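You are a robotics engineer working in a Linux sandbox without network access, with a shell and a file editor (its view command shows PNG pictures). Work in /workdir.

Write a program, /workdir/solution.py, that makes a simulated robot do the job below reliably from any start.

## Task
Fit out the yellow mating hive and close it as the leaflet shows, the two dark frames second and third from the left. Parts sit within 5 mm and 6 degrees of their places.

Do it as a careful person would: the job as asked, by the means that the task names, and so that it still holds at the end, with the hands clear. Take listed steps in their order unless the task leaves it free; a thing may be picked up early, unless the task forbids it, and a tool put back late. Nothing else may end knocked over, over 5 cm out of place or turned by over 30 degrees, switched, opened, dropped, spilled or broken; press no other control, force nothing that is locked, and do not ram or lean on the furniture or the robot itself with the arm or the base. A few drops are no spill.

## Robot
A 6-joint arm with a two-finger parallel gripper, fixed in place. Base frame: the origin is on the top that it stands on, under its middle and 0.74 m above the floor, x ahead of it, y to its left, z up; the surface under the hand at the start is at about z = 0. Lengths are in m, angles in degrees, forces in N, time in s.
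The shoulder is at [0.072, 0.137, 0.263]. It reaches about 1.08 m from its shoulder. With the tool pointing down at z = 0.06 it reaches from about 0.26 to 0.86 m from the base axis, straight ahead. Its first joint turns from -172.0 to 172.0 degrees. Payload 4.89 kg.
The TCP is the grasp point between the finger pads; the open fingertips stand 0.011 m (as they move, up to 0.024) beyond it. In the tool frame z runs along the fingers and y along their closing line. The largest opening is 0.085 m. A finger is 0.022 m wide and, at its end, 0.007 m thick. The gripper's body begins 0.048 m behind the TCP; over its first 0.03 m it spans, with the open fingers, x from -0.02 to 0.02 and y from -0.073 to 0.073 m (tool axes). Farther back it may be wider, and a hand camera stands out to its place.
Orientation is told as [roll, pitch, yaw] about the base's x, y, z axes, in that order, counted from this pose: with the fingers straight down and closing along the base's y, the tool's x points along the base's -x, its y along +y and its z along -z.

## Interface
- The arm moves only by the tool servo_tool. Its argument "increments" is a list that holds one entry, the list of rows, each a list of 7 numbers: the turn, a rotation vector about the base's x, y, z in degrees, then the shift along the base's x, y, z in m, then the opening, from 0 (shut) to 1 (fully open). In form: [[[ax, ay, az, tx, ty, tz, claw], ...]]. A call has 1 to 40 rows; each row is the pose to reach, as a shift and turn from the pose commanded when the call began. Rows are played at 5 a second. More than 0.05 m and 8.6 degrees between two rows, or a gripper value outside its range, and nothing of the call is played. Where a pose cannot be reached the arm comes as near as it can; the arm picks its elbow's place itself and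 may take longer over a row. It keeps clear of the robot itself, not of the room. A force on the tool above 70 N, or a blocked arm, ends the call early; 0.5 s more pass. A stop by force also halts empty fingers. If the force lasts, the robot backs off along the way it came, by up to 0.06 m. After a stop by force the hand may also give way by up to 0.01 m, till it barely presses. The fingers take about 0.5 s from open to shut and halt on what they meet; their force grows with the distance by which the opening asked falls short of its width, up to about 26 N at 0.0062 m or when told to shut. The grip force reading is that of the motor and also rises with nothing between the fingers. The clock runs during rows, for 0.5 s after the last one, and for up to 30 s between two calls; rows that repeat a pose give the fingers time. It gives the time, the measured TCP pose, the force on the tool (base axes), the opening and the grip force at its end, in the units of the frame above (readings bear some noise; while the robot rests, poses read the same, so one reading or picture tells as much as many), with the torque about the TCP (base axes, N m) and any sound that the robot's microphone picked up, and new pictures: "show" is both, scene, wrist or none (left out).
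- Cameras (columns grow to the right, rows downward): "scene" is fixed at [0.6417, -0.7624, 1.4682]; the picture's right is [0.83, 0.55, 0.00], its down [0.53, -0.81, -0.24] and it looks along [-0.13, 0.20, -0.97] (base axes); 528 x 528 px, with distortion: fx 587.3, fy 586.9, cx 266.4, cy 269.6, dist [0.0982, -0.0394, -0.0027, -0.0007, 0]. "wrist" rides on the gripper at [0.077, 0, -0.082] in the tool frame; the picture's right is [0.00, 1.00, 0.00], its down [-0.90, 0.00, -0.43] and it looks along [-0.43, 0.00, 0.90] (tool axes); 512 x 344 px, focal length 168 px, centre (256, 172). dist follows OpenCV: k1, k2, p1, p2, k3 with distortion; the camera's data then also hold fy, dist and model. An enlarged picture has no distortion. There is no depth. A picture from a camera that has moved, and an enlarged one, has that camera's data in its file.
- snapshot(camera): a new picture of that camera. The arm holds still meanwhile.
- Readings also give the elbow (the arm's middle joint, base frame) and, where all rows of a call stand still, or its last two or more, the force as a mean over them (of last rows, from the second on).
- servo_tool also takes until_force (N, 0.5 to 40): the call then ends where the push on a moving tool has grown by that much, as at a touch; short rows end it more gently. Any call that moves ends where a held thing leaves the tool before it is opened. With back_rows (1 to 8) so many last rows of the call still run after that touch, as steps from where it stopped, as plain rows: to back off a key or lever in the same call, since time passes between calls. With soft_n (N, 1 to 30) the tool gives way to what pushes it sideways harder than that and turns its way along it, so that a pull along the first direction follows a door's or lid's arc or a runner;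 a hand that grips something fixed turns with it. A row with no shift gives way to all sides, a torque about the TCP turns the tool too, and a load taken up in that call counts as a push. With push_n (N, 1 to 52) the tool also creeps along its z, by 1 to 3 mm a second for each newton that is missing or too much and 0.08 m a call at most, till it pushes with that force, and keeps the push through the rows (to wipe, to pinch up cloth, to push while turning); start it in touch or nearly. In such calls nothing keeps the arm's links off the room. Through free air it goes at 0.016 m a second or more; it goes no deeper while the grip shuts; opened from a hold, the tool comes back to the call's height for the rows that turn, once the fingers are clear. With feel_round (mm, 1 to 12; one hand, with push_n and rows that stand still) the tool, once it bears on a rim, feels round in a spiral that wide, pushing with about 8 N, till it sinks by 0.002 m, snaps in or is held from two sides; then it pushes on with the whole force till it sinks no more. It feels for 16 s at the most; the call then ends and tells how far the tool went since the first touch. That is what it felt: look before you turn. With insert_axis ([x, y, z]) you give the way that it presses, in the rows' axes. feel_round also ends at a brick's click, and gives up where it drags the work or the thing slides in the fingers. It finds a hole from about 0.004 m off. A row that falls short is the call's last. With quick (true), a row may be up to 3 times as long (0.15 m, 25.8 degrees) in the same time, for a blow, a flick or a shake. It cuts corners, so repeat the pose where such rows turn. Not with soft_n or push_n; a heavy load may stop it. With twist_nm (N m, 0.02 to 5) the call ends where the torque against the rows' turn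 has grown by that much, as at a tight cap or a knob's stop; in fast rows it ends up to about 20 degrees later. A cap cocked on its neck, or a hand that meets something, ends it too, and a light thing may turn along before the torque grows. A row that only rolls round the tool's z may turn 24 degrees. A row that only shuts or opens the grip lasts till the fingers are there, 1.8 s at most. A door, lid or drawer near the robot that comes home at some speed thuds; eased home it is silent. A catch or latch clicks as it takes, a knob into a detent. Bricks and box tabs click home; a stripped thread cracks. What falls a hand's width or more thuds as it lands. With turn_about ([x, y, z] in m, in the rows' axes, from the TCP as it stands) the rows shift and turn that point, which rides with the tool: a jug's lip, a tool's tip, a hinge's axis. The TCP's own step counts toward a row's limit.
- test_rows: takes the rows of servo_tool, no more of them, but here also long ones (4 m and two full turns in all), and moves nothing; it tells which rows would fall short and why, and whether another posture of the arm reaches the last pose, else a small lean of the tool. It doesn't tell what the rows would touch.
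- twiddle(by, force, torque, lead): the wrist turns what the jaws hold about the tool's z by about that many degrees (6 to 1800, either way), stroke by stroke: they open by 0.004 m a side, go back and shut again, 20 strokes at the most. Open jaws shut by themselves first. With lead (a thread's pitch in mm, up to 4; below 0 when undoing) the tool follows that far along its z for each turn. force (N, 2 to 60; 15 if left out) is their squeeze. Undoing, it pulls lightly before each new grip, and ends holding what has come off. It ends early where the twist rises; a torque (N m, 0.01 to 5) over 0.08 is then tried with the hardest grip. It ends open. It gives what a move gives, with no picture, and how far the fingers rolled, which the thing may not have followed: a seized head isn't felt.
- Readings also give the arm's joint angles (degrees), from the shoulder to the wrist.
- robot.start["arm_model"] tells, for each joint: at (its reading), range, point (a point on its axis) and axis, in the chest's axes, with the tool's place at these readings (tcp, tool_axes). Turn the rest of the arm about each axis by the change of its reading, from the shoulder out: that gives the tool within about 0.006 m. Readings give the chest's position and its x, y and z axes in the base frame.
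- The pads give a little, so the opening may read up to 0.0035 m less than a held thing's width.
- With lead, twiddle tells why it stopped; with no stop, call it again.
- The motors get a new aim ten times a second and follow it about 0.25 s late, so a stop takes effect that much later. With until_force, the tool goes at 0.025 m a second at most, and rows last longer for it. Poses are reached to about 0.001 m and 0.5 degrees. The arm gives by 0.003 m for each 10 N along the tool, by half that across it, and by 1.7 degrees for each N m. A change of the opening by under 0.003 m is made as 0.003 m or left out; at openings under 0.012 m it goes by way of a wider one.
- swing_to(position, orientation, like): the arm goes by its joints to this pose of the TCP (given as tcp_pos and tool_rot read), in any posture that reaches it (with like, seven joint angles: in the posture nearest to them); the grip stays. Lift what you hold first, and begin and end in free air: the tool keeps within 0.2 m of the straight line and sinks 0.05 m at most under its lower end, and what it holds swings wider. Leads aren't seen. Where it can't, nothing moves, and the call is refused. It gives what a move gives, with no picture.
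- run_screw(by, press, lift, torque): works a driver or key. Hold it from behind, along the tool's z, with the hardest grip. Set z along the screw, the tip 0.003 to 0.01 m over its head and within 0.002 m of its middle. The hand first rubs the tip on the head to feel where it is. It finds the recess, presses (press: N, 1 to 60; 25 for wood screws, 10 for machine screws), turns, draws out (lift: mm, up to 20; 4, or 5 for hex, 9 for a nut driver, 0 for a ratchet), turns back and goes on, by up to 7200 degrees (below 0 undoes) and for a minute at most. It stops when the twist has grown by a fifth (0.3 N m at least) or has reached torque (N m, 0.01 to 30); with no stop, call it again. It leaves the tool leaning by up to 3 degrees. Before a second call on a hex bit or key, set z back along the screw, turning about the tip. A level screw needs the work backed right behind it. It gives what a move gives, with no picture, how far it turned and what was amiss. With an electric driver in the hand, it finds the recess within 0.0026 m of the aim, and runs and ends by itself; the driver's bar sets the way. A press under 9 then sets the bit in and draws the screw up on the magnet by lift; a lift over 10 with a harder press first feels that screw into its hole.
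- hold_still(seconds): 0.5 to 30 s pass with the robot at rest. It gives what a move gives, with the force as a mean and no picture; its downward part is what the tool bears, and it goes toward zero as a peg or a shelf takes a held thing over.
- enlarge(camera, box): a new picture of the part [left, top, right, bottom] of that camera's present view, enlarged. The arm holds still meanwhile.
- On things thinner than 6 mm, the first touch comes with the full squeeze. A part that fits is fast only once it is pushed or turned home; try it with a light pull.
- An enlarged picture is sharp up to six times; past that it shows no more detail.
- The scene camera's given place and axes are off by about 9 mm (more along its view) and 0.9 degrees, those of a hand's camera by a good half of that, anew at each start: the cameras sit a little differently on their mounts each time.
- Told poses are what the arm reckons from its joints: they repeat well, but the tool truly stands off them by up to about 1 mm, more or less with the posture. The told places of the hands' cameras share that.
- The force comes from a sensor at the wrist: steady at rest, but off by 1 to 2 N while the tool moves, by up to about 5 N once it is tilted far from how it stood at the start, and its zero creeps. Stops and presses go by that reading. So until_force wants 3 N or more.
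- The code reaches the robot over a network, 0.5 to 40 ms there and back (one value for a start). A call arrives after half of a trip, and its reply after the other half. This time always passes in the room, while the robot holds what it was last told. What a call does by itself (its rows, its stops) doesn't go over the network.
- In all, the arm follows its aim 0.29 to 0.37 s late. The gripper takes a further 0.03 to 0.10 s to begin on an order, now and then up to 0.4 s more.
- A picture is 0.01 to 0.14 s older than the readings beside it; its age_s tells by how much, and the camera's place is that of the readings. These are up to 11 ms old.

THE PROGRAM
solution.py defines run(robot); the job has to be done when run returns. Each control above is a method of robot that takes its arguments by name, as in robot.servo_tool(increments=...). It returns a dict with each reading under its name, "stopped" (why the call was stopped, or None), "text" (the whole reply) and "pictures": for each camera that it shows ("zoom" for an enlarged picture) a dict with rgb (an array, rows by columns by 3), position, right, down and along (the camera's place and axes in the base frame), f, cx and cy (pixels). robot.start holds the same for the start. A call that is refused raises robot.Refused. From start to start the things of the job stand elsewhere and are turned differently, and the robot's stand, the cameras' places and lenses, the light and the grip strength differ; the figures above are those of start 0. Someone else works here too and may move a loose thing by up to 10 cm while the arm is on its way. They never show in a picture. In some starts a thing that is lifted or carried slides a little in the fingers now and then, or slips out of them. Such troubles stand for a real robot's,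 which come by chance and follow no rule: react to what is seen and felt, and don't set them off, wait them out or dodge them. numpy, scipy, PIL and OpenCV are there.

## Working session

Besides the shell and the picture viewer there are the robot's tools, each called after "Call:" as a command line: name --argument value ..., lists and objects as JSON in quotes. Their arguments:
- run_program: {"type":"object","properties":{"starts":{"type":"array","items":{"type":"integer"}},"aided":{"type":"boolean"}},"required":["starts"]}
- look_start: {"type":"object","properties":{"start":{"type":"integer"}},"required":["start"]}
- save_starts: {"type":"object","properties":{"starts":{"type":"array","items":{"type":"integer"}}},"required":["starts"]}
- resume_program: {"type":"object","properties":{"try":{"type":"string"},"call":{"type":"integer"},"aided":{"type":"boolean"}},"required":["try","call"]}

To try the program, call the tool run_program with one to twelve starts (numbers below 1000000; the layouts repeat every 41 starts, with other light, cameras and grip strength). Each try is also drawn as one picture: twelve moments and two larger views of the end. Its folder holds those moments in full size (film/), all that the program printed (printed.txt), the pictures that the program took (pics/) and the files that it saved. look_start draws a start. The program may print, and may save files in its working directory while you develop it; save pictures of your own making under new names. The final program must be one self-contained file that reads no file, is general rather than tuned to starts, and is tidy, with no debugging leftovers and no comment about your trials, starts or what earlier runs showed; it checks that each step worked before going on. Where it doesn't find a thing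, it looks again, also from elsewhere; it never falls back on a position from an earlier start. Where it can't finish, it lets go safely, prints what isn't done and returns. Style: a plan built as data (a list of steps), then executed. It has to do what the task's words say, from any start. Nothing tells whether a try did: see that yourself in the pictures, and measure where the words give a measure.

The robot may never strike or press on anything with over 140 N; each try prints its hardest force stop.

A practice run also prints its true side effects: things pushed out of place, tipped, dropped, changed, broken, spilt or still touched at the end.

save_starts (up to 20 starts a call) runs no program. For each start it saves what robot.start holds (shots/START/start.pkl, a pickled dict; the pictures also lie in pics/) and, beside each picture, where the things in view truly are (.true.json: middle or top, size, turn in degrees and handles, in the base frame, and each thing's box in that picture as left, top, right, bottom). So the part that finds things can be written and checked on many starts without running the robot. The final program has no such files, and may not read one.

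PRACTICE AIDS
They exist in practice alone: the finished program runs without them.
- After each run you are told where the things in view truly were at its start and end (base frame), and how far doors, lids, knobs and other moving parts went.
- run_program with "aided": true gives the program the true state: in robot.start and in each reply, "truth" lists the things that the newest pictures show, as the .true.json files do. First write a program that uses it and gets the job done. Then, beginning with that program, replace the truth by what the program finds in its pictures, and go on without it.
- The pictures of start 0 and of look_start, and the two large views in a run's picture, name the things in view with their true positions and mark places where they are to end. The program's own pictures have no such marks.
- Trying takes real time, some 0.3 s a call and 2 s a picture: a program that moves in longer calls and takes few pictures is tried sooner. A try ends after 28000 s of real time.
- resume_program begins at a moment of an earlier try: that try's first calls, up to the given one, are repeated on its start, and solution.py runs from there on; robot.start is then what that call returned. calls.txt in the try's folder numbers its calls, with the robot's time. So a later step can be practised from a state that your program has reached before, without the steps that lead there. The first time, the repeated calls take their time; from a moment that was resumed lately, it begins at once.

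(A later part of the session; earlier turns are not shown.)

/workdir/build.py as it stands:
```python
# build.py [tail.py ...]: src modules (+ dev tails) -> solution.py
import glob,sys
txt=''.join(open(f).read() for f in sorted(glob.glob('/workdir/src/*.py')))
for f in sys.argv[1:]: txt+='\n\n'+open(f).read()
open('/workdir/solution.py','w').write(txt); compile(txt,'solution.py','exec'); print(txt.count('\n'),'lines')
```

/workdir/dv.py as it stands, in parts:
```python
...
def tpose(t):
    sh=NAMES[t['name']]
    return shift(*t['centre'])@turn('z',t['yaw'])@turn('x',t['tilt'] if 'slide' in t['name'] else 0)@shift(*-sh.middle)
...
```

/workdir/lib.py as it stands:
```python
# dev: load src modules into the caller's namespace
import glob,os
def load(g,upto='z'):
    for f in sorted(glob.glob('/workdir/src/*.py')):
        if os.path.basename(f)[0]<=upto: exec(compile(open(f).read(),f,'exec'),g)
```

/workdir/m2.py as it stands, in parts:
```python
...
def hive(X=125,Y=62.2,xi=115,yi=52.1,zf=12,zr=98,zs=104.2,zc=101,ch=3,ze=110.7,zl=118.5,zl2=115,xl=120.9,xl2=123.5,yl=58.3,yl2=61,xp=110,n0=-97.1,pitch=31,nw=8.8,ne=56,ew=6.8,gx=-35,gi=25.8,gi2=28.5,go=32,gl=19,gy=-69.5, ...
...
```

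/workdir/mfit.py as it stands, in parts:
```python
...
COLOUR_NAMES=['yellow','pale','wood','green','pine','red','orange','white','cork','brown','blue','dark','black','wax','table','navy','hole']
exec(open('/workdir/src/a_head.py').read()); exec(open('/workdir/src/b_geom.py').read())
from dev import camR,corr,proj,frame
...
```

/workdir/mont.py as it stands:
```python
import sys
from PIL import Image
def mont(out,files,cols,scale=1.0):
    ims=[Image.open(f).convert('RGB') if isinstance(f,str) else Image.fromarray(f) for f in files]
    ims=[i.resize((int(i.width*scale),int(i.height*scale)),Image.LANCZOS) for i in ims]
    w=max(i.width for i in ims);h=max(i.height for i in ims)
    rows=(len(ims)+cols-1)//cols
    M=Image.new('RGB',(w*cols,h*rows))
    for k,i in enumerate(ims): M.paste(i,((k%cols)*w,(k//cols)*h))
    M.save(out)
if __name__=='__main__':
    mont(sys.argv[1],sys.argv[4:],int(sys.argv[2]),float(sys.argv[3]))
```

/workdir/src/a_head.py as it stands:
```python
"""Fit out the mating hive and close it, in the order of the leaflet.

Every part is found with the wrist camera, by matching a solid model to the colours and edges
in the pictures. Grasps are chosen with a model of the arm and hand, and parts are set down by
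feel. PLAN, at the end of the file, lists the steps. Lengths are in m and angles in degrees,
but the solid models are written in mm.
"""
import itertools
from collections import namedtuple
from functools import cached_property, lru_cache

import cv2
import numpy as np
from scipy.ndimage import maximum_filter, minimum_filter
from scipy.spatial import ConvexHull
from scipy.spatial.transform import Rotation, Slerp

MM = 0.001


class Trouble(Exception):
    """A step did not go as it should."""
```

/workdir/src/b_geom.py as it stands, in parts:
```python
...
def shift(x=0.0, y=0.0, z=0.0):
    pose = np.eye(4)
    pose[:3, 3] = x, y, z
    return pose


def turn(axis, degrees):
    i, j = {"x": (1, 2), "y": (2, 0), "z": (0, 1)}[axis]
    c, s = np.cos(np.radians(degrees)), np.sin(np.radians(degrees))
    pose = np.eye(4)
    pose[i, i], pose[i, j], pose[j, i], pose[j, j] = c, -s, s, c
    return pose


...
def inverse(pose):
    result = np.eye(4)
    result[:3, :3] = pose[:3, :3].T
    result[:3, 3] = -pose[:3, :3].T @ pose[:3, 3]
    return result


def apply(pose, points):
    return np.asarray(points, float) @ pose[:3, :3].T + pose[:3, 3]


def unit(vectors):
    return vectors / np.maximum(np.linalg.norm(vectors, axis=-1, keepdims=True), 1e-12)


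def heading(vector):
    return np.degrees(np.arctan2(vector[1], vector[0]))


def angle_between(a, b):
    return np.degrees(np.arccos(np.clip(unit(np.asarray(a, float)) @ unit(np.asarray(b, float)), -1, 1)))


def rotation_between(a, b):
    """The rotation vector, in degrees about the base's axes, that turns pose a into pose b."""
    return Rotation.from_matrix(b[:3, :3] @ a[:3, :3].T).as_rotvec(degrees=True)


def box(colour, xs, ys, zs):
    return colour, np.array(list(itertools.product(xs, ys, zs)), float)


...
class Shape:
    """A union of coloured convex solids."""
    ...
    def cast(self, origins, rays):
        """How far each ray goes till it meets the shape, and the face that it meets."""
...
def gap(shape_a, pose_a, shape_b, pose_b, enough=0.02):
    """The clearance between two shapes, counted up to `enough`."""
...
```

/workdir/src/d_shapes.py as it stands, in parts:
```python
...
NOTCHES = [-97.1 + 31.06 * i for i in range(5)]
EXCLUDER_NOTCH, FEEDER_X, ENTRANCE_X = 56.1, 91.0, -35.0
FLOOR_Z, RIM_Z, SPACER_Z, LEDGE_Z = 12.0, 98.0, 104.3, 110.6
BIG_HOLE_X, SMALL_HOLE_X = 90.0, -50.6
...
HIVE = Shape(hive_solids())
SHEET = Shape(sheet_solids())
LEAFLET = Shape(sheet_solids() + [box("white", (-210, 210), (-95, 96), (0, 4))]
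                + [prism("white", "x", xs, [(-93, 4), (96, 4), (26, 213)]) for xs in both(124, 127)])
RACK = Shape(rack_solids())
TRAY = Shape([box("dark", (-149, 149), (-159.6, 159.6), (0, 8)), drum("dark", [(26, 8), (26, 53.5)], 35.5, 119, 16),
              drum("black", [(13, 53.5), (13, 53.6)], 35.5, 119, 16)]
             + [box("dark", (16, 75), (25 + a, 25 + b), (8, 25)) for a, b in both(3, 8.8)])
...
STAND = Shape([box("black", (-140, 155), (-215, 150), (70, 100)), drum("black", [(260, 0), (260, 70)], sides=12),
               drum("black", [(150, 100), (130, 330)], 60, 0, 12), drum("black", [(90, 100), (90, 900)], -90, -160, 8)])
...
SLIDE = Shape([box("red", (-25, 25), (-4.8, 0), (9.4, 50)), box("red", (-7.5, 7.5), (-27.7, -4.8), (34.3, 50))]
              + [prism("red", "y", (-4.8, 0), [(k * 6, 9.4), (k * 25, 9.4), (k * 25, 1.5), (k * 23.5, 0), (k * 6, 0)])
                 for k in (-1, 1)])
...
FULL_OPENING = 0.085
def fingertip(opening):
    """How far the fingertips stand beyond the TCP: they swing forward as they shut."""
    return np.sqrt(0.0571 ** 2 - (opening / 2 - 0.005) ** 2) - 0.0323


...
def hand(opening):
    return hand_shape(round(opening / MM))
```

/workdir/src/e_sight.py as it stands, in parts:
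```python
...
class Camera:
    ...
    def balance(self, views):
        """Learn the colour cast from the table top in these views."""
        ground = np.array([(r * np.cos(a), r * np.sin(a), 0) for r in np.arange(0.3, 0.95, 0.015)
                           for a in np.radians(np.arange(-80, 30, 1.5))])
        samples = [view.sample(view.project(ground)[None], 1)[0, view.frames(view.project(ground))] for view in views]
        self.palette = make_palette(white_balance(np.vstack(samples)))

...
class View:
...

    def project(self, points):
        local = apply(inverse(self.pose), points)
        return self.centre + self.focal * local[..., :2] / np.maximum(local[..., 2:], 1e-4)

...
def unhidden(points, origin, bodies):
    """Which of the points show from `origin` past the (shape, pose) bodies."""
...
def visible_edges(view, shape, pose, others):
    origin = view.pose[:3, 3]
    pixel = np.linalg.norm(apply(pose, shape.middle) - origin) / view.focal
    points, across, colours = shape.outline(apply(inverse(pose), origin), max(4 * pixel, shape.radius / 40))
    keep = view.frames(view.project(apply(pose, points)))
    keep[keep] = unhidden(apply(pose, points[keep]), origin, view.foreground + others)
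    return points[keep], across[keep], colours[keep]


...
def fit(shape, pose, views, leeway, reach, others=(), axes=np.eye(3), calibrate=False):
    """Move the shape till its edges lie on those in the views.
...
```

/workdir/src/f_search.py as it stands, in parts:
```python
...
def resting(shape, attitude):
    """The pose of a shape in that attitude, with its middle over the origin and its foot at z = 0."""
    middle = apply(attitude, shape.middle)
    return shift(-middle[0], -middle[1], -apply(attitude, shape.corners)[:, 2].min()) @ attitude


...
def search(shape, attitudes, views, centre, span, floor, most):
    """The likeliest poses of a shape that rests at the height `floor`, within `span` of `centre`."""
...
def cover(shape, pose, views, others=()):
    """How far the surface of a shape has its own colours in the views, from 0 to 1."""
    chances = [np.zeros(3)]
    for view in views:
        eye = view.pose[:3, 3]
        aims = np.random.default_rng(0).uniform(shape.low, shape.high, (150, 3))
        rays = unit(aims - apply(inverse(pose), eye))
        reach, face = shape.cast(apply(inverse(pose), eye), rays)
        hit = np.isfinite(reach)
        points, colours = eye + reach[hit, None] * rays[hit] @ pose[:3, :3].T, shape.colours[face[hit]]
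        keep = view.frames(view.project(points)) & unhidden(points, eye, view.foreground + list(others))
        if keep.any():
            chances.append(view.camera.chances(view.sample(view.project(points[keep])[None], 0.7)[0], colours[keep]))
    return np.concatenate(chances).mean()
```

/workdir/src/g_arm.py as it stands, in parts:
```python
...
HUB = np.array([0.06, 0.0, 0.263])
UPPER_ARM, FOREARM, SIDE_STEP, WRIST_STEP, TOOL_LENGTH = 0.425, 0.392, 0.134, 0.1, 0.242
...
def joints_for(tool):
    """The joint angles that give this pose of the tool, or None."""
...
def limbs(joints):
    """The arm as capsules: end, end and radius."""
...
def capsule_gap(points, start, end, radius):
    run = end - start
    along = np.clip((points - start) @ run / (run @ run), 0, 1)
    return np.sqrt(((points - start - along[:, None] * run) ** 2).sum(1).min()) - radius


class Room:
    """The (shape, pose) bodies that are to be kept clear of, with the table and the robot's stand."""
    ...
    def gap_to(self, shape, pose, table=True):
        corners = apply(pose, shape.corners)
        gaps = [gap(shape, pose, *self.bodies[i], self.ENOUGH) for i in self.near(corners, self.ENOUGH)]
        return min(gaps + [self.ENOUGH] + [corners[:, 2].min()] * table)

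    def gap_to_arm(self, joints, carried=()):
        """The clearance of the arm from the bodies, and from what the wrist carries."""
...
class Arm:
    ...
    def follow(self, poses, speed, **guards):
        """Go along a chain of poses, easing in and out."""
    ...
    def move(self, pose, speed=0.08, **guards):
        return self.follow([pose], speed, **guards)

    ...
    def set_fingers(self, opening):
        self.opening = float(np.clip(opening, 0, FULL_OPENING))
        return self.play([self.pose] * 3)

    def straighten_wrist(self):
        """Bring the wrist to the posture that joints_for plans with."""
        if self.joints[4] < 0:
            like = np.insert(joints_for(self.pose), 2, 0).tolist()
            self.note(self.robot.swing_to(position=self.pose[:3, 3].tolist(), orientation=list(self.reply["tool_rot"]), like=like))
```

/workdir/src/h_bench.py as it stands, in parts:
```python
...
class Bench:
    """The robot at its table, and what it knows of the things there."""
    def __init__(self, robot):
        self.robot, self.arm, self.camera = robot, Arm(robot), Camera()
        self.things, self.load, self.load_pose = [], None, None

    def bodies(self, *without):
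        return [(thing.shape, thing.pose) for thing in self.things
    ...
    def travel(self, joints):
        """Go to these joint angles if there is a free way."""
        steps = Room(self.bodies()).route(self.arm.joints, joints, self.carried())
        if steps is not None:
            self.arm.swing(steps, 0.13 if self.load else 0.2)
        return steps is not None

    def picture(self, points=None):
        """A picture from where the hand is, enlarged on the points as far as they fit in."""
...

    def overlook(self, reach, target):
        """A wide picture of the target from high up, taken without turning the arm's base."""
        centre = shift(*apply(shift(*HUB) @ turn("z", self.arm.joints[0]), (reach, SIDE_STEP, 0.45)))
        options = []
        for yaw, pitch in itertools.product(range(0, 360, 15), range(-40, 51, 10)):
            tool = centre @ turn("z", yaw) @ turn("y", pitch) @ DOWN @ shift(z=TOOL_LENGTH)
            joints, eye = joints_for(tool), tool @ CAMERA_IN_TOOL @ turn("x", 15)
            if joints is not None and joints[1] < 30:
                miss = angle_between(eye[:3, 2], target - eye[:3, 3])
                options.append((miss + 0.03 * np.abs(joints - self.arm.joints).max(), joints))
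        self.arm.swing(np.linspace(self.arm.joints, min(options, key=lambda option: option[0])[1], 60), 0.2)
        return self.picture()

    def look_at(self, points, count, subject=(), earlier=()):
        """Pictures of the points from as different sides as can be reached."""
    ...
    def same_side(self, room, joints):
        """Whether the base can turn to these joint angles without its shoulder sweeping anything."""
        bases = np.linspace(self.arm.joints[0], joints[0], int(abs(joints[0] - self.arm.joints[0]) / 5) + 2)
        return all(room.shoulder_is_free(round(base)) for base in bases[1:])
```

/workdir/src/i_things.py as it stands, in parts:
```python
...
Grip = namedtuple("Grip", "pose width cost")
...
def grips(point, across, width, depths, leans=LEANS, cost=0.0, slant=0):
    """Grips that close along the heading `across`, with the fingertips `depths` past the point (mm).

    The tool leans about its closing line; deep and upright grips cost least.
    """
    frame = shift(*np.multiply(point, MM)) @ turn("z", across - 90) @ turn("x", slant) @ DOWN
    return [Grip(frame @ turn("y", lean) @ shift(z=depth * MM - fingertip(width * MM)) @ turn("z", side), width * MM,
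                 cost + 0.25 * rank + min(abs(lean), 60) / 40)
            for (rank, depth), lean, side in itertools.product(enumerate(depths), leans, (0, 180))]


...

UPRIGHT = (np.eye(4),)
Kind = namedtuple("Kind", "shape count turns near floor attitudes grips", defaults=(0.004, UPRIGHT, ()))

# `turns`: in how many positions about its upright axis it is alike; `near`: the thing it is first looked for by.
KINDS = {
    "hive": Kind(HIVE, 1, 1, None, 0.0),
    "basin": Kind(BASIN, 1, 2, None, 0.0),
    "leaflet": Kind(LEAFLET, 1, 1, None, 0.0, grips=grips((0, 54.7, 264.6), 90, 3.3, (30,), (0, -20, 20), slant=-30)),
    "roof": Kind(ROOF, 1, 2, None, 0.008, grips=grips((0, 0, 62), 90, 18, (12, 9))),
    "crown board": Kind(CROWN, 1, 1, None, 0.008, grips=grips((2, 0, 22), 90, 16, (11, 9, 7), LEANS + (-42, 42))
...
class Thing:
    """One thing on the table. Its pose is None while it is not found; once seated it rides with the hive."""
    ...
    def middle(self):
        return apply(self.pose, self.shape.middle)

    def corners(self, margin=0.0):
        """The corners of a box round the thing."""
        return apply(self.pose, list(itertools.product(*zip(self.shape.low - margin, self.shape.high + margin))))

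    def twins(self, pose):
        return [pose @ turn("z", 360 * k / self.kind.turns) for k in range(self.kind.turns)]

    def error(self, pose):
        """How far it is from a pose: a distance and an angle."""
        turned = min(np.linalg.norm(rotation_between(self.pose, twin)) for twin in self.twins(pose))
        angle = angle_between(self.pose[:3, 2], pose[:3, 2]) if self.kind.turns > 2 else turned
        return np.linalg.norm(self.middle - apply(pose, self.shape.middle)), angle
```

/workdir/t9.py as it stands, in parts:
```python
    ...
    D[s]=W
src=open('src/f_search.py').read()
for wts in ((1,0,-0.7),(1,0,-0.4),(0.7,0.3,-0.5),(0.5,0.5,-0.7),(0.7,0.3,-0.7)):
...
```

```bash
cd /workdir && python - <<'E'
s=open('src/i_things.py').read()
s=s.replace("""    The tool leans about its closing line; deep and upright grips cost least.
""","""    The tool leans about its closing line; the first of the depths costs least.
""").replace("cost + 0.25 * rank + min(abs(lean), 60) / 40)","cost + 0.3 * rank)")
open('src/i_things.py','w').write(s)
s=open('src/e_sight.py').read()
s=s.replace("""    keep[keep] = unhidden(apply(pose, points[keep]), origin, view.foreground + others)""","""    keep[keep] = unhidden(apply(pose, points[keep]), origin, view.in_front_of(shape) + others)""")
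s=s.replace("""    def project(self, points):""","""    def in_front_of(self, shape):
        return [body for body in self.foreground if body[0] is not shape]

    def project(self, points):""")
open('src/e_sight.py','w').write(s)
s=open('src/f_search.py').read()
s=s.replace("view.foreground + list(others)","view.in_front_of(shape) + list(others)")
open('src/f_search.py','w').write(s)
s=open('src/h_bench.py').read()
s=s.replace('''        self.things, self.load, self.load_pose = [], None, None

''','''        self.things = [Thing(name) for name, kind in KINDS.items() for _ in range(kind.count)]
        self.hive, self.leaflet = self.first("hive"), self.first("leaflet")
        self.load, self.load_pose, self.leaflet_home, self.wide_views = None, None, None, []

    def first(self, name):
        return next(thing for thing in self.things if thing.name == name)

    def settle(self, thing, pose):
        """Note where a thing is. The hive and what is seated in it move as one."""
        thing.pose = pose
        if thing is self.hive or thing.seat is not None:
            self.hive.pose = pose if thing is self.hive else pose @ inverse(thing.seat)
            for rider in self.things:
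                if rider.seat is not None:
                    rider.pose = self.hive.pose @ rider.seat

''')
open('src/h_bench.py','w').write(s)
E
cat > src/j_find.py <<'E'


# ---------------------------------------------------------------- finding the things

SURE, FAIR = 0.45, 0.24
TABLE_QUARTERS = [(0.3, 0.3, 0.1), (0.7, 0.2, 0.0), (0.7, -0.25, 0.0), (0.3, -0.3, 0.0)]


def judge(bench, thing, pose, views, reach):
    """Fit a thing from a first guess. The quality falls with wrong colours, and where other things are in the way."""
    shape = SHEET if thing is bench.leaflet else thing.shape
    together = [other for other in bench.things if other is bench.hive or other.seat is not None]
    together = together if thing in together else [thing]
    others = bench.bodies(*together)
    riders = [(other.shape, pose @ inverse(thing.pose) @ other.pose) for other in together if other is not thing]
    level = thing.name in FURNISHINGS or thing.seat is not None or len(views) < 2
    lift, tilt = (0.3, 0.2) if level else (3, 10 if shape.radius < 0.045 else 3)
    match = fit(shape, pose, views, (reach / MM, reach / MM, lift, tilt, tilt, 8), reach, others + riders)
    quality = match.quality * min(1, cover(shape, match.pose, views, others + riders) / 0.55)
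    if any(gap(shape, match.pose, *other, enough=0.001) < -0.0045 for other in others if other[0] not in (TRAY, RACK)):
        quality *= 0.4
    return match._replace(quality=quality)


def recognise(bench, thing, views, centre=None, span=0.13):
    """Find a thing in the views, where it was or within `span` of `centre`. Tells whether it was found."""
    if not views:
        return False
    shape = SHEET if thing is bench.leaflet else thing.shape
    matches = [] if thing.pose is None else [judge(bench, thing, thing.pose, views, 0.005)]
    if not matches or matches[0].quality < SURE:
        floor = thing.kind.floor if thing.seat is None else apply(thing.pose, shape.corners)[:, 2].min()
        guesses = search(shape, thing.kind.attitudes, views, thing.middle if centre is None else centre, span, floor,
                         4 + 2 * thing.kind.count + len(thing.kind.attitudes))
        reach = np.clip(shape.radius / 8, 0.006, 0.02)
        found = [judge(bench, thing, guess, views, reach) for guess in guesses]
        if found and thing.kind.turns == 1:
            found.append(judge(bench, thing, max(found, key=lambda match: match.quality).pose @ turn("z", 180), views, reach))
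        matches += [match._replace(quality=match.quality * (0.85 if matches else 1)) for match in found]
    best = max(matches, key=lambda match: match.quality, default=None)
    if best is None or best.quality < FAIR:
        return False
    bench.settle(thing, best.pose)
    return True


def area(centre, span):
    return np.array(list(itertools.product(centre[0] + span * np.array([-1, 1]), centre[1] + span * np.array([-1, 1]), (0, 0.1))))


def spot_in_table(bench, thing, views):
    """Search the views for a thing by its neighbour, or else all over the table."""
    neighbour = bench.first(thing.kind.near) if thing.kind.near else None
    if neighbour is not None and neighbour.pose is not None and recognise(bench, thing, views, neighbour.middle, 0.3):
        return True
    return recognise(bench, thing, views, (0.5, 0.0), 0.65)


def locate(bench, thing, count=2):
    """Look at a thing closely. If it is not where it was, look round there, and then all over the table."""
    subject = [other for other in bench.things if other is thing or thing is bench.hive and other.seat is not None]
    for span, extra in ((None, 0), (0.16, 1), (0.3, 1), (0.5, 2)):
        views = []
        if span is not None or thing.pose is None:
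            neighbour = thing if thing.pose is not None else bench.first(thing.kind.near or "hive")
            centre = (0.55, 0.0) if span == 0.5 or neighbour.pose is None else neighbour.middle
            views = bench.look_at(area(centre, span or 0.2), count + extra, subject)
            if not recognise(bench, thing, views, centre, (span or 0.2) + 0.1):
                continue
        before = thing.middle
        views = bench.look_at(thing.corners(0.015), count + extra, subject)
        if recognise(bench, thing, views) and np.linalg.norm(thing.middle - before) < 0.02:
            return views
    raise Trouble(f"the {thing.name} was not found")


def survey(bench):
    """Look over the table from high up. The base stays still, as its shoulder might sweep the leaflet."""
    arm = bench.arm
    ready = arm.pose.copy()
    ready[:3, 3] = apply(shift(*HUB) @ turn("z", arm.joints[0]), (0.42, SIDE_STEP, 0.21))
    arm.move(ready, 0.15)
    arm.straighten_wrist()
    for stations in (((0.40, 0.6), (0.58, 0.45)), ((0.5, 0.55), (0.3, 0.5))):
        for order, station in zip((1, -1), stations):
            bench.wide_views += [bench.overlook(*station, np.array(target)) for target in TABLE_QUARTERS[::order]]
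        bench.camera.balance(bench.wide_views)
        for thing in bench.things:
            if thing.pose is None and thing.name not in ("dark frame", "pale frame"):
                if spot_in_table(bench, thing, bench.wide_views) and thing is bench.hive:
                    calibrate(bench, bench.wide_views)
        if bench.hive.pose is not None and bench.leaflet.pose is not None:
            break
    if bench.hive.pose is None:
        locate(bench, bench.hive)


def calibrate(bench, views):
    """Learn from views of the hive how the camera sits on its mount."""
    pose = shift(z=HIVE_LIFT - bench.hive.pose[2, 3]) @ bench.hive.pose
    bench.settle(bench.hive, fit(HIVE, pose, views, (10, 10, 0.05, 0.05, 0.05, 4), 0.01, bench.bodies(bench.hive), calibrate=True).pose)


def take_stock(bench):
    """Look closely at the hive and at both boards."""
    views = bench.look_at(bench.hive.corners(0.02), 4, [bench.hive])
    if not recognise(bench, bench.hive, views):
        views = locate(bench, bench.hive, 4)
    bench.camera.balance(views + bench.wide_views)
    calibrate(bench, views + bench.wide_views[::2])
    for names in (("crown board", "parts board", "feeder", "candy block", "queen cage", "entrance slide", "cork"),
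                  ("roof", "excluder", "frame rack", "pale frame", "dark frame")):
        group = [thing for name in names for thing in bench.things if thing.name == name]
        known = [thing.corners(0.02) for thing in group if thing.pose is not None]
        views = bench.look_at(np.vstack(known), 3, group) if known else []
        for thing in group:
            if thing.pose is None or not recognise(bench, thing, views):
                thing.pose = None
                spot_in_table(bench, thing, views)
    for thing in bench.things:
        if thing.pose is None and thing.kind.grips and thing is not bench.leaflet:
            locate(bench, thing)
E
cat > src/k_choose.py <<'E'


# ---------------------------------------------------------------- choosing grips and places

STAND_OFF, LET_GO = 0.065, 0.006
Transfer = namedtuple("Transfer", "cost grip opening rise spot drop")


class Spot(namedtuple("Spot", "base pose way")):
    """A place for a part in the frame of the `base` thing, or on the table; `way` leads there, in mm from it."""

    def poses(self, drop=0.0):
        frame = np.eye(4) if self.base is None else self.base.pose
        return [frame @ shift(*np.multiply(offset, MM)) @ self.pose for offset in (*self.way, (0, 0, drop / MM))]


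def tightness(clearance):
    return 0.5 * max(0.0, 0.007 / clearance - 1) if clearance > 0.0008 else np.inf


def slant_cost(tool):
    return (angle_between(tool[:3, 2], (0, 0, -1)) / 40) ** 1.5


def backed_off(tool):
    return [tool @ shift(z=-distance) for distance in (0, 0.008, 0.02, 0.04, STAND_OFF)]


def hand_gap(room, opening, tools):
    return min(room.gap_to(hand(opening), tool) for tool in tools)


def within_reach(bench, room, tools):
    joints = [joints_for(tool) for tool in tools]
    return (all(angles is not None for angles in joints) and np.ptp(joints, axis=0).max() < 90
            and all(room.gap_to_arm(angles, [(hand(0.04), np.eye(4))]) > 0.002 for angles in joints)
            and bench.same_side(room, joints[0]))


def fits_round(shape, grip, opening):
    """Whether the fingers, this far open, get to their place without touching the part."""
    return all(gap(hand(opening), tool, shape, np.eye(4), 0.002) > 0.0007 for tool in backed_off(grip.pose)[:4])


def pick_cost(bench, room, shape, pose, grip, rise):
    """What it costs to take a part with this grip, and how far to open for it."""
    tool = pose @ grip.pose
    lifted = [shift(z=rise * share) @ tool for share in (0, 0.3, 1)]
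    if not within_reach(bench, room, [tool, backed_off(tool)[-1], lifted[-1]]) or not fits_round(shape, grip, grip.width + 0.003):
        return np.inf, None
    shut = hand_gap(room, grip.width, lifted)
    options = []
    for play in (0.012, 0.007, 0.004, 0.0025) if shut > 0.0008 else ():
        opening = grip.width + 2 * play
        if fits_round(shape, grip, opening):
            options.append((tightness(min(shut, hand_gap(room, opening, backed_off(tool)))) + tightness(play), opening))
            if options[-1][0] == 0:
                break
    return min(options, default=(np.inf, None))


def place_cost(bench, room, grip, spot):
    """What it costs to set a part down with this grip, and how far above its place to let go."""
    tools = [pose @ grip.pose for pose in spot.poses()]
    if not within_reach(bench, room, [tools[-1], tools[0], backed_off(tools[-1])[-1]]):
        return np.inf, None
    options = []
    for drop in (0.0, 0.002, 0.004, 0.006, 0.009):
        if options and min(options)[0] < 250 * drop:
            break
        tools = [pose @ grip.pose for pose in spot.poses(drop)]
        way = [*tools, *(shift(z=height) @ tools[-1] for height in (0.01, 0.025))]
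        clearance = min(hand_gap(room, grip.width, way), hand_gap(room, grip.width + LET_GO, backed_off(tools[-1])) + 0.001)
        options.append((tightness(clearance) + 250 * drop, drop))
    return min(options)


def best_transfer(bench, thing, pose, spots, without=(), limit=12.0):
    """The cheapest way to carry a thing from a pose to one of the spots with one grip, or None."""
    room = Room(bench.bodies(thing, *without))
    rise = next((rise for rise in (0.03, 0.06) if room.gap_to(thing.shape, shift(z=rise) @ pose) > 0.012), 0.11)
    spots = [spot._replace(pose=twin) for spot in spots for twin in thing.twins(spot.pose)]
    options = []
    for number, grip in enumerate(thing.kind.grips):
        start = joints_for(pose @ grip.pose)
        for spot in spots if start is not None else ():
            tool = spot.poses()[-1] @ grip.pose
            end = joints_for(tool)
            if end is not None:
                cost = grip.cost + slant_cost(pose @ grip.pose) + slant_cost(tool) + np.abs(end - start).max() / 500
                options.append((cost + max(abs(start[5]), abs(end[5]), 140) / 30 - 140 / 30, number, spot))
    best, picks = None, {}
    for cost, number, spot in sorted(options, key=lambda option: option[0]):
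        grip = thing.kind.grips[number]
        if cost > limit:
            break
        if number not in picks:
            picks[number] = pick_cost(bench, room, thing.shape, pose, grip, rise)
        if cost + picks[number][0] < limit:
            placing, drop = place_cost(bench, room, grip, spot)
            if cost + picks[number][0] + placing < limit:
                best = Transfer(cost + picks[number][0] + placing, grip, picks[number][1], rise, spot, drop)
                limit = 0.8 * best.cost - 0.1
    return best


def free_spots(bench, thing, attitudes=UPRIGHT, count=4):
    """Places on the table or a board with room all round, the roomiest and handiest first."""
    bodies = bench.bodies(thing)
    table = Delaunay(np.vstack([apply(pose, shape.corners)[:, :2] for shape, pose in bodies]))
    grid = np.mgrid[-0.2:1.1:0.02, -0.8:0.8:0.02, 1:2].transpose(1, 2, 3, 0)[:, :, 0]
    points = grid.reshape(-1, 3)
    heights = np.max([np.zeros(len(points))] + [1 - shape.cast(apply(inverse(pose), points), np.tile(-pose[2, :3], (len(points), 1)))[0]
                                                for shape, pose in bodies + [(STAND, np.eye(4))]], axis=0)
    heights[table.find_simplex(points[:, :2]) < 0] = 1
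    heights = heights.reshape(grid.shape[:2])
    footprint = np.hypot(*(thing.shape.high - thing.shape.low)[:2]) / 2
    flat = sum(0.02 * distance_transform_edt(np.abs(heights - level) < 0.004) for level in (0.0, 0.008))
    room = 0.02 * distance_transform_edt(heights < 0.012)
    score = np.where(flat > footprint + 0.015, np.minimum(room - footprint, 0.08), -1)
    score = score - 0.1 * np.abs(np.linalg.norm(grid[..., :2] - HUB[:2], axis=2) - 0.55)
    spots = []
    for _ in range(count):
        i, j = np.unravel_index(score.argmax(), score.shape)
        if score[i, j] > -0.5:
            spots += [Spot(None, shift(*grid[i, j, :2], heights[i, j]) @ turn("z", yaw) @ resting(thing.shape, attitude), [(0, 0, 25)])
                      for attitude in attitudes for yaw in range(0, 360 // thing.kind.turns, 45)]
        score[max(0, i - 4):i + 5, max(0, j - 4):j + 5] = -1
    return spots


def rests(bench, thing):
    """Places to set a part down at, in order to take it with another grip."""
    if thing.shape is not SLIDE:
        return free_spots(bench, thing)
    hooks = [Spot(bench.hive, shift(73, side * 45.9, SPACER_Z / MM * MM - 34.3) @ turn("z", 90 + 90 * side), [(0, -4 * side, 46), (0, 0, 12)])
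             for side in (1, -1)]
    return [hook._replace(pose=in_metres(hook.pose)) for hook in hooks] + free_spots(bench, thing, [turn("x", 56)], 2)


def next_transfer(bench, thing, spot):
    """What to carry next, and how, to get the thing to the spot: itself, maybe by way of a rest, or what blocks it."""
    direct = best_transfer(bench, thing, thing.pose, [spot])
    if direct and direct.cost < 5:
        return thing, direct
    for rest in rests(bench, thing):
        second = best_transfer(bench, thing, rest.poses()[-1], [spot], limit=direct.cost - 1 if direct else 10)
        first = second and best_transfer(bench, thing, thing.pose, [rest], limit=direct.cost - second.cost if direct else 12)
        if first:
            return thing, first
    if direct:
        return thing, direct
    places = thing.middle, spot.poses()[-1][:3, 3]
    loose = [other for other in bench.things if other.kind.grips and other.pose is not None and other.seat is None
             and other not in (thing, bench.leaflet)]
    for other in sorted(loose, key=lambda other: other.shape.distance(apply(inverse(other.pose), places)).min())[:3]:
        if best_transfer(bench, thing, thing.pose, [spot, *rests(bench, thing)[:8]], [other]):
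            aside = best_transfer(bench, other, other.pose, free_spots(bench, other))
            if aside:
                return other, aside
    raise Trouble(f"no way was found to take the {thing.name}")
E
python - <<'E'
s=open('/workdir/src/k_choose.py').read()
s=s.replace('''    hooks = [Spot(bench.hive, shift(73, side * 45.9, SPACER_Z / MM * MM - 34.3) @ turn("z", 90 + 90 * side), [(0, -4 * side, 46), (0, 0, 12)])
             for side in (1, -1)]
    return [hook._replace(pose=in_metres(hook.pose)) for hook in hooks] + free_spots(bench, thing, [turn("x", 56)], 2)
''','''    hooked_on_walls = [Spot(bench.hive, at(73, side * 45.9, SPACER_Z - 34.3, 90 + 90 * side), [(0, -4 * side, 46), (0, 0, 12)])
                       for side in (1, -1)]
    return hooked_on_walls + free_spots(bench, thing, [turn("x", 56)], 2)
''')
s=s.replace('''def tightness(''','''def at(x, y, z, yaw=0):
    return shift(x * MM, y * MM, z * MM) @ turn("z", yaw)


def tightness(''')
open('/workdir/src/k_choose.py','w').write(s)
s=open('/workdir/src/a_head.py').read()
s=s.replace("import maximum_filter, minimum_filter","import distance_transform_edt, maximum_filter, minimum_filter").replace("import ConvexHull","import ConvexHull, Delaunay")
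open('/workdir/src/a_head.py','w').write(s)
s=open('/workdir/src/i_things.py').read()
s=s.replace('''    "hive": Kind(HIVE, 1, 1, None, 0.0),''','''    "hive": Kind(HIVE, 1, 1, None, HIVE_LIFT),''').replace("UPRIGHT = (np.eye(4),)\n","UPRIGHT = (np.eye(4),)\nHIVE_LIFT = 0.001\nFURNISHINGS = (\"hive\", \"basin\", \"leaflet\", \"parts board\", \"frame rack\")\n")
open('/workdir/src/i_things.py','w').write(s)
s=open('/workdir/src/h_bench.py').read()
s=s.replace("def overlook(self, reach, target):","def overlook(self, reach, height, target):").replace("(reach, SIDE_STEP, 0.45)","(reach, SIDE_STEP, height)")
open('/workdir/src/h_bench.py','w').write(s)
E
cat > src/l_hands.py <<'E'


# ---------------------------------------------------------------- taking and setting down

TOUCH = 4.0
NUDGES = [(0, 0), (0, 0), (1.2, 0), (-1.2, 0), (0, 1.2), (0, -1.2)]


def go_to(bench, tool):
    joints = joints_for(tool)
    if joints is None or not bench.travel(joints):
        raise Trouble("no free way was found for the arm")


def holds(bench, width):
    return max(width - 0.005, 0.001) < bench.arm.width < width + 0.003


def take(bench, thing, transfer):
    """Look once more from just above, reach in by feel, shut the fingers and lift."""
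    arm, grip, planned = bench.arm, transfer.grip, thing.pose
    arm.opening = transfer.opening
    go_to(bench, backed_off(planned @ grip.pose)[-1])
    if not recognise(bench, thing, [bench.picture(thing.corners(0.03))]):
        raise Trouble(f"the {thing.name} is not where it was")
    distance, angle = thing.error(planned)
    if distance > 0.006 or angle > 6:
        raise Trouble(f"the {thing.name} has moved")
    tool = nearest_twin(thing, thing.pose, planned) @ grip.pose
    if arm.follow(backed_off(tool)[::-4], 0.022, until_force=TOUCH) and np.linalg.norm((arm.pose - tool)[:3, 3]) > 0.003:
        raise Trouble(f"the hand met something on its way to the {thing.name}")
    arm.set_fingers(0)
    if not holds(bench, grip.width):
        raise Trouble(f"the fingers missed the {thing.name}")
    bench.load, bench.load_pose, bench.load_width = thing, inverse(grip.pose), grip.width
    if arm.move(shift(z=transfer.rise) @ arm.pose, 0.022, until_force=12) or not holds(bench, grip.width):
        raise Trouble(f"the {thing.name} did not come up")


def nearest_twin(thing, pose, like):
    """The pose, turned as near to `like` as the thing's symmetry allows."""
    if thing.kind.turns > 2:
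        return pose @ turn("z", heading((inverse(pose) @ like)[:3, 0]))
    return min(thing.twins(pose), key=lambda twin: np.linalg.norm(rotation_between(twin, like)))


def study_load(bench, views):
    """See how the part sits between the fingers; it may have slid or swung since it was taken."""
    tool, shape, others = bench.arm.pose, bench.load.shape, bench.bodies()

    def trial(slide, swing, leeway, reach):
        pad = shift(z=fingertip(bench.load_width) - 0.005)
        guess = tool @ shift(z=slide) @ pad @ turn("y", swing) @ inverse(pad) @ bench.load_pose
        return fit(shape, guess, views, leeway, reach, others, tool[:3, :3])

    best = trial(0, 0, (1.5, 0.5, 1.0, 0.5, 2, 0.5), 0.003)
    if best.quality < 0.6:
        slipped = max((trial(slide, swing, (4, 0.5, 4, 0.5, 8, 0.5), 0.005) for slide in (0, 0.006)
                       for swing in (0, -10, 10, -22, 22)), key=lambda match: match.quality)
        best = slipped if slipped.quality > 1.15 * best.quality else best
    if best.quality < FAIR:
        raise Trouble(f"the {bench.load.name} is not seen in the hand")
    bench.load_pose = inverse(tool) @ best.pose


def line_up(bench, spot):
    """Hold the load over the spot, and see both in the same pictures."""
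    arm, load = bench.arm, bench.load
    for _ in range(4):
        hover = spot.poses()[0] @ inverse(bench.load_pose)
        go_to(bench, vantage(bench, hover, spot.base))
        here = apply(arm.pose @ bench.load_pose, load.shape.corners)
        views = [bench.picture(np.vstack([here, apply(spot.poses()[-1], load.shape.corners)]))]
        if spot.base is not None:
            views.append(bench.picture(spot.base.corners(0.01)))
        study_load(bench, views)
        if spot.base is not None and not recognise(bench, spot.base, views):
            locate(bench, bench.hive)
        better = spot.poses()[0] @ inverse(bench.load_pose)
        if np.linalg.norm((better - hover)[:3, 3]) < 0.006 and np.linalg.norm(rotation_between(better, hover)) < 4:
            return
    raise Trouble(f"the {load.name} could not be lined up")


def vantage(bench, hover, base):
    """The hover pose, or one beside it if the load would hide what it is to go on."""
    if base is None or bench.load.shape.radius < 0.1:
        return hover
    room = Room(bench.bodies())
    options = [shift(z=0.06) @ shift(*(side * unit(hover[:3, 1] * [1, 1, 0]) - back * unit(hover[:3, 3] * [1, 1, 0]))) @ hover
               for back in (0, 0.1) for side in (-0.14, 0.14)]
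    return next((tool for tool in options if joints_for(tool) is not None
                 and room.clearance(joints_for(tool), bench.carried()) > 0.02), hover)


def set_down(bench, transfer):
    """Lower the load by feel till it sits on its spot; where it catches, lift it and line it up anew."""
    arm, thing, spot = bench.arm, bench.load, transfer.spot
    for nudge in NUDGES:
        line_up(bench, spot)
        grip = Grip(inverse(bench.load_pose), bench.load_width, 0)
        cost, drop = place_cost(bench, Room(bench.bodies()), grip, spot)
        if cost == np.inf and np.linalg.norm((grip.pose - transfer.grip.pose)[:3, 3]) > 0.003:
            raise Trouble(f"the {thing.name} has shifted too far in the hand")
        drop = drop if cost < np.inf else transfer.drop
        tools = [at(*nudge, 0) @ pose @ grip.pose for pose in spot.poses(drop)]
        if np.linalg.norm((arm.pose - tools[0])[:3, 3]) > 0.012:
            go_to(bench, tools[0])
        stopped = (arm.follow([*tools[:-1], shift(z=0.006) @ tools[-1]], 0.012, until_force=TOUCH)
                   or arm.move(shift(z=0 if drop else -0.003) @ tools[-1], 0.006, until_force=TOUCH))
        if not holds(bench, bench.load_width):
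            raise Trouble(f"the {thing.name} slipped out")
        if not stopped or arm.pose[2, 3] - tools[-1][2, 3] < 0.003:
            let_go(bench)
            thing.pose = spot.poses()[-1]
            return
        arm.follow([tool for tool in tools[::-1] if tool[2, 3] > arm.pose[2, 3]] or tools[:1], 0.03)
    raise Trouble(f"the {thing.name} would not go into its place")


def let_go(bench):
    arm = bench.arm
    bench.load.pose, bench.load = arm.pose @ bench.load_pose, None
    arm.set_fingers(bench.load_width + LET_GO)
    back_away(bench)


def back_away(bench):
    """Draw the hand back along its fingers, or upward where that is out of reach."""
    arm = bench.arm
    ways = [backed_off(arm.pose)[-1], shift(z=STAND_OFF) @ arm.pose, shift(z=STAND_OFF / 2) @ arm.pose]
    arm.move(next((tool for tool in ways if joints_for(tool) is not None), arm.pose), 0.025, until_force=8)


def recover(bench):
    """After trouble: put down what is still held, and get the hand clear."""
    arm, thing = bench.arm, bench.load
    if thing is not None and holds(bench, bench.load_width):
        room, grip = Room(bench.bodies()), Grip(inverse(bench.load_pose), bench.load_width, 0)
        spots = [Spot(None, thing.pose, [(0, 0, 100)])] + rests(bench, thing)
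        for spot in spots:
            cost, drop = place_cost(bench, room, grip, spot)
            if cost < 6:
                return set_down(bench, Transfer(cost, grip, None, None, spot, drop))
        arm.move(shift(z=-0.2) @ arm.pose, 0.015, until_force=TOUCH)
        return let_go(bench)
    if thing is not None:
        below = arm.pose @ bench.load_pose
        thing.pose, bench.load = shift(z=thing.kind.floor - apply(below, thing.shape.corners)[:, 2].min()) @ below, None
    elif arm.opening < arm.width:
        arm.set_fingers(arm.width + LET_GO)
    if Room(bench.bodies()).clearance(arm.joints, bench.carried()) < 0.02:
        back_away(bench)
    return None


def sits_well(bench, thing, spot):
    """Check in the pictures that a part that was let go is on its spot."""
    views = [bench.picture(thing.corners(0.03))]
    for last in (False, True):
        match = judge(bench, thing, spot.poses()[-1], views, 0.004)
        thing.pose = match.pose
        distance, angle = thing.error(spot.poses()[-1])
        if match.quality > (FAIR if last else SURE) and distance < 0.004 and angle < 5:
            return True
        if not last:
            views += bench.look_at(np.vstack([thing.corners(), bench.hive.corners()]), 2, bench.things, views)
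            recognise(bench, spot.base, views[1:])
    return False


def install(bench, name, base, pose, way):
    """Bring one part of that name to its place in the hive."""
    spot = Spot(bench.first(base), pose, way)
    loose = [thing for thing in bench.things if thing.name == name and thing.seat is None]
    thing = min(loose, key=lambda one: getattr(len(loose) > 1 and best_transfer(bench, one, one.pose, [spot]), "cost", np.inf))
    trouble = Trouble(f"the {name} does not stay in its place")
    for _ in range(8):
        try:
            locate(bench, thing, 2 + (thing.shape is SLIDE))
            carried, transfer = next_transfer(bench, thing, spot)
            if carried is not thing:
                locate(bench, carried)
            take(bench, carried, transfer)
            set_down(bench, transfer)
            if carried is thing and transfer.spot.way is way and sits_well(bench, thing, transfer.spot):
                thing.seat = inverse(bench.hive.pose) @ transfer.spot.poses()[-1]
                bench.settle(bench.hive, bench.hive.pose)
                return
        except Trouble as latest:
            trouble = latest
            print(f"Trying again: {trouble}.")
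            recover(bench)
    raise trouble
E
cat > src/m_leaflet.py <<'E'


# ---------------------------------------------------------------- the leaflet, which stands in the shoulder's sweep

def arm_room(bench, pose):
    """The clearance of a leaflet in this pose from the shoulder and upper arm, as they reach for the parts."""
    parts = [thing.middle - HUB for thing in bench.things if thing.pose is not None and thing.kind.grips and thing is not bench.leaflet]
    leftmost = max(heading(part) - np.degrees(np.arcsin(SIDE_STEP / np.hypot(*part[:2]))) for part in parts)
    wire = apply(pose, SHEET.wire)
    sweep = min(capsule_gap(wire, *limbs([base, 0, 90, 90, 90, 0])[0]) for base in range(-60, 61, 4))
    reach = min(capsule_gap(wire, *limbs([leftmost + 2, lift, 30, 90, 90, 0])[1]) for lift in (50, 65, 80))
    return min(sweep, reach + 0.008)


def carry_leaflet(bench, target):
    """Lift the leaflet a little by its top edge and stand it at the target."""
    arm, leaflet = bench.arm, bench.leaflet
    room = Room(bench.bodies(leaflet))
    usable = [grip for grip in leaflet.kind.grips
              if within_reach(bench, Room(bench.bodies()), backed_off(leaflet.pose @ grip.pose)[::4])
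              and within_reach(bench, room, [target @ grip.pose, leaflet.pose @ grip.pose])]
    if not usable:
        raise Trouble("the leaflet is out of reach")
    grip = min(usable, key=lambda grip: slant_cost(leaflet.pose @ grip.pose) + abs(joints_for(leaflet.pose @ grip.pose)[5]) / 300)
    arm.opening = 0.04
    go_to(bench, backed_off(leaflet.pose @ grip.pose)[-1])
    arm.move(leaflet.pose @ grip.pose, 0.022, until_force=TOUCH)
    arm.set_fingers(0)
    if holds(bench, grip.width):
        grip = grip._replace(pose=inverse(leaflet.pose) @ arm.pose)
        arm.move(shift(z=0.005) @ arm.pose, 0.02)
        arm.move(shift(z=0.005) @ target @ grip.pose, 0.02, until_force=TOUCH + 1)
        arm.move(shift(z=-0.005) @ arm.pose, 0.01)
        leaflet.pose = arm.pose @ inverse(grip.pose)
    arm.set_fingers(0.04)
    back_away(bench)
    locate(bench, leaflet)


def make_room(bench):
    """Stand the leaflet back as little as lets the arm pass."""
    leaflet = bench.leaflet
    if leaflet.pose is None or arm_room(bench, leaflet.pose) > 0.012:
        return
    locate(bench, leaflet)
    bench.leaflet_home = leaflet.pose
    room = Room(bench.bodies(leaflet))
    for _ in range(3):
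        if arm_room(bench, leaflet.pose) > 0.004 or not bench.same_side(Room(bench.bodies()), [60]):
            return
        options = [(0.2 * np.hypot(x, y) - yaw / 5000, bench.leaflet_home @ shift(x, y) @ turn("z", yaw))
                   for x in np.arange(0, 0.13, 0.01) for y in np.arange(-0.03, 0.041, 0.01) for yaw in range(-28, 1, 4)]
        options = sorted(((cost - min(arm_room(bench, pose), 0.012) * 3, pose) for cost, pose in options), key=lambda option: option[0])
        least = min(0.008, room.gap_to(LEAFLET, leaflet.pose, table=False))
        carry_leaflet(bench, next((pose for _, pose in options if room.gap_to(LEAFLET, pose, table=False) >= least), leaflet.pose))


def restore_leaflet(bench):
    for _ in range(3):
        if bench.leaflet_home is None:
            return
        distance, angle = bench.leaflet.error(bench.leaflet_home)
        if distance < 0.025 and angle < 12:
            return
        locate(bench, bench.leaflet)
        carry_leaflet(bench, bench.leaflet_home)


def stand_clear(bench):
    bench.arm.opening = FULL_OPENING
    bench.travel(np.array([bench.arm.joints[0], 0, 80, 80, 90, bench.arm.joints[5]]))
E
cat > src/z_main.py <<'E'


# ---------------------------------------------------------------- the plan

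def hang(name, notch):
    return install, name, "hive", at(notch, 0, RIM_Z - KINDS[name].shape.solids[0][:, 2].min() / MM), [(0, 0, 100)]


# Each step: what it does, the function, and its arguments. A part's place is given in the frame of the
# thing that takes it, with the way there.
PLAN = [
    ("find the hive and its parts", survey),
    ("make room for the arm", make_room),
    ("take stock", take_stock),
    ("put the entrance slide in its guides", install, "entrance slide", "hive", at(ENTRANCE_X, -63.6, FLOOR_Z),
     [(0, -10, 48), (0, -0.4, 42)]),
    ("stand the feeder at the right end", install, "feeder", "hive", at(FEEDER_X, 0, FLOOR_Z), [(0, 0, 118)]),
    ("put a candy block in the feeder's front half", install, "candy block", "hive", at(FEEDER_X, -26, FLOOR_Z + 3), [(0, 0, 115)]),
    ("put a candy block in the feeder's back half", install, "candy block", "hive", at(FEEDER_X, 26, FLOOR_Z + 3), [(0, 0, 115)]),
    ("hang the excluder beside the feeder", *hang("excluder", EXCLUDER_NOTCH)),
    ("hang a dark frame second from the left", *hang("dark frame", NOTCHES[1])),
    ("hang a dark frame third from the left", *hang("dark frame", NOTCHES[2])),
    ("hang a pale frame first from the left", *hang("pale frame", NOTCHES[0])),
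    ("hang a pale frame fourth from the left", *hang("pale frame", NOTCHES[3])),
    ("hang a pale frame fifth from the left", *hang("pale frame", NOTCHES[4])),
    ("lay the crown board on, its big hole over the feeder", install, "crown board", "hive", at(0, 0, LEDGE_Z), [(0, 0, 25)]),
    ("put the cork in the big hole", install, "cork", "crown board", at(BIG_HOLE_X, 0, 0), [(0, 0, 18)]),
    ("hang the queen cage in the small hole", install, "queen cage", "crown board", at(SMALL_HOLE_X, 0, -36), [(0, 0, 54)]),
    ("put the roof on", install, "roof", "hive", at(0, 0, 95), [(0, 0, 55)]),
]
TIDY_UP = [
    ("put the leaflet back", restore_leaflet),
    ("take the hand clear", stand_clear),
]


def execute(bench, steps):
    """Take the steps in their order, up to one that fails."""
    for number, (_, action, *arguments) in enumerate(steps):
        try:
            action(bench, *arguments)
        except (Trouble, bench.robot.Refused) as trouble:
            print(f"Stopped: {trouble}. Not done: {'; '.join(step[0] for step in steps[number:])}.")
            return False
    return True


def run(robot):
    bench = Bench(robot)
    done = execute(bench, PLAN)
    if execute(bench, TIDY_UP) and done:
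        print("The hive is fitted out and closed.")
E
sed -i 's/self.load, self.load_pose, self.leaflet_home, self.wide_views = None, None, None, \[\]/self.load, self.load_pose, self.load_width = None, None, None\n        self.leaflet_home, self.wide_views = None, []/' src/h_bench.py; python build.py
```

```text
1540 lines
```

```bash
cd /workdir && df -h . | tail -1 && cat >> dv.py <<'E'
KN={'mating hive body':'hive','pale wax frame':'pale frame','dark comb frame':'dark frame','bee candy block':'candy block','entrance slide':'entrance slide','hive feeder':'feeder','queen excluder':'excluder','crown board':'crown board','queen cage':'queen cage','feed hole cork':'cork','hive roof':'roof','mating hive leaflet':'leaflet'}
def truth_bench(s):
    st=pickle.load(open(f'shots/{s}/start.pkl','rb'))
    class Rb: start=st
    b=Bench(Rb()); T=json.load(open(glob.glob(f'shots/{s}/pics/*scene.true.json')[0])); T=T if isinstance(T,list) else T['things']
    for t in T:
        if t['name'] in KN:
            th=[x for x in b.things if x.name==KN[t['name']] and x.pose is None][0]; th.pose=tpose(t)
    ex=b.first('excluder').pose; b.first('frame rack').pose=shift(*ex[:2,3])@turn('z',heading(ex[:3,0]))@shift(0.0225)
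    # board: guess from the parts that stand on it
    on=[x.middle[:2] for x in b.things if x.name in('feeder','candy block','queen cage','crown board')]
    a=45 if s not in(0,8) else 0
    b.first('parts board').pose=shift(*(np.mean(on,0)+[0.02,0]))@turn('z',a); b.first('parts board').shape=Shape([box("dark", (-149, 149), (-159.6, 159.6), (0, 8))])
    return b
E
cat > t11.py <<'E'
from dv import *
for s in map(int,sys.argv[1:]):
    b=truth_bench(s); b.leaflet.pose=None; b.arm.joints=np.array([0,0,80,80,90,0.]); print(s,end=': '); t0=time.time()
    for d,act,*a in PLAN[3:]:
        name,base,pose,way=a; spot=Spot(b.first(base),pose,way)
        th=[x for x in b.things if x.name==name and x.seat is None][0]
        for k in range(4):
            try: c,tr=next_transfer(b,th,spot)
            except Trouble as e: print('FAIL',name,end=' '); th.pose=spot.poses()[-1]; break
            sl=lambda T:angle_between(T[:3,2],(0,0,-1))
            print('%s%s %.1f(%d,%d,o%d%s)'%(c.name[:2],'' if tr.spot.way is way else '*' if tr.spot.base else '#',tr.cost,sl(c.pose@tr.grip.pose),sl(tr.spot.poses()[-1]@tr.grip.pose),(tr.opening-tr.grip.width)*500+.5,',d%d'%(tr.drop*1e3) if tr.drop else ''),end=' ',flush=True)
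            c.pose=tr.spot.poses()[-1]
            if c is th and tr.spot.way is way: break
        th.seat=inverse(b.hive.pose)@th.pose
    print('%.0fs'%(time.time()-t0))
E
python t11.py 0 1 2 13
```

```text
/dev/vda        252G  1.9G   80G   3% /
0: en* 6.6(5,59,o12,d9) en 1.2(9,9,o7) fe 0.0(0,0,o12) ca# 0.5(11,11,o12) ca 6.6(0,0,o12,d9) ca 6.7(0,0,o12,d9) ex 1.8(11,11,o7) da 0.1(0,0,o7) da 3.6(21,21,o7,d9) FAIL pale frame pa 1.2(0,0,o12) pa 1.2(0,0,o12,d2) cr 0.3(0,0,o12) co 1.9(11,11,o12,d4) qu 0.6(0,0,o12) ro 0.1(0,0,o12) 164s
1: ca# 0.0(0,0,o12) en* 4.7(14,45,o12,d4) en 1.8(9,9,o7) fe 0.2(0,0,o12) ca 6.6(0,0,o12,d9) ca 6.7(0,0,o12,d9) ex 1.7(0,0,o7,d2) da 0.1(0,0,o7) da 1.3(0,0,o7) pa 4.3(0,0,o12,d9) pa 1.3(0,0,o12) pa 1.2(0,0,o12,d2) cr 0.2(0,0,o12) co 0.6(0,0,o12) qu 0.6(0,0,o12) ro 0.1(0,0,o12) 134s
2: en* 1.5(2,0,o4) en 1.2(9,9,o7) fe 0.0(0,0,o12) ca 6.7(0,0,o12,d9) ca 6.7(0,0,o12,d9) ex 1.7(0,0,o7,d2) da 0.1(0,0,o7) da 1.3(0,0,o7) pa 4.3(0,0,o12,d9) pa 1.3(0,0,o12) pa 1.2(0,0,o12,d2) cr 0.2(0,0,o12) co 0.6(0,0,o12) qu 0.6(0,0,o12) ro 0.1(0,0,o12) 114s
13: en* 4.6(23,29,o12,d4) en 1.2(9,9,o7) fe 0.1(0,0,o12) ca 7.7(0,0,o4,d9) ca 6.7(0,0,o12,d9) ex 1.7(0,0,o7,d2) da 0.1(0,0,o7) da 1.3(0,0,o7) pa 4.3(0,0,o12,d9) pa 1.3(0,0,o12) pa 1.3(0,0,o12,d2) cr 0.8(11,11,o12) co 1.9(11,11,o12,d4) qu 0.6(0,0,o12) ro 0.1(0,0,o12) 144s
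```

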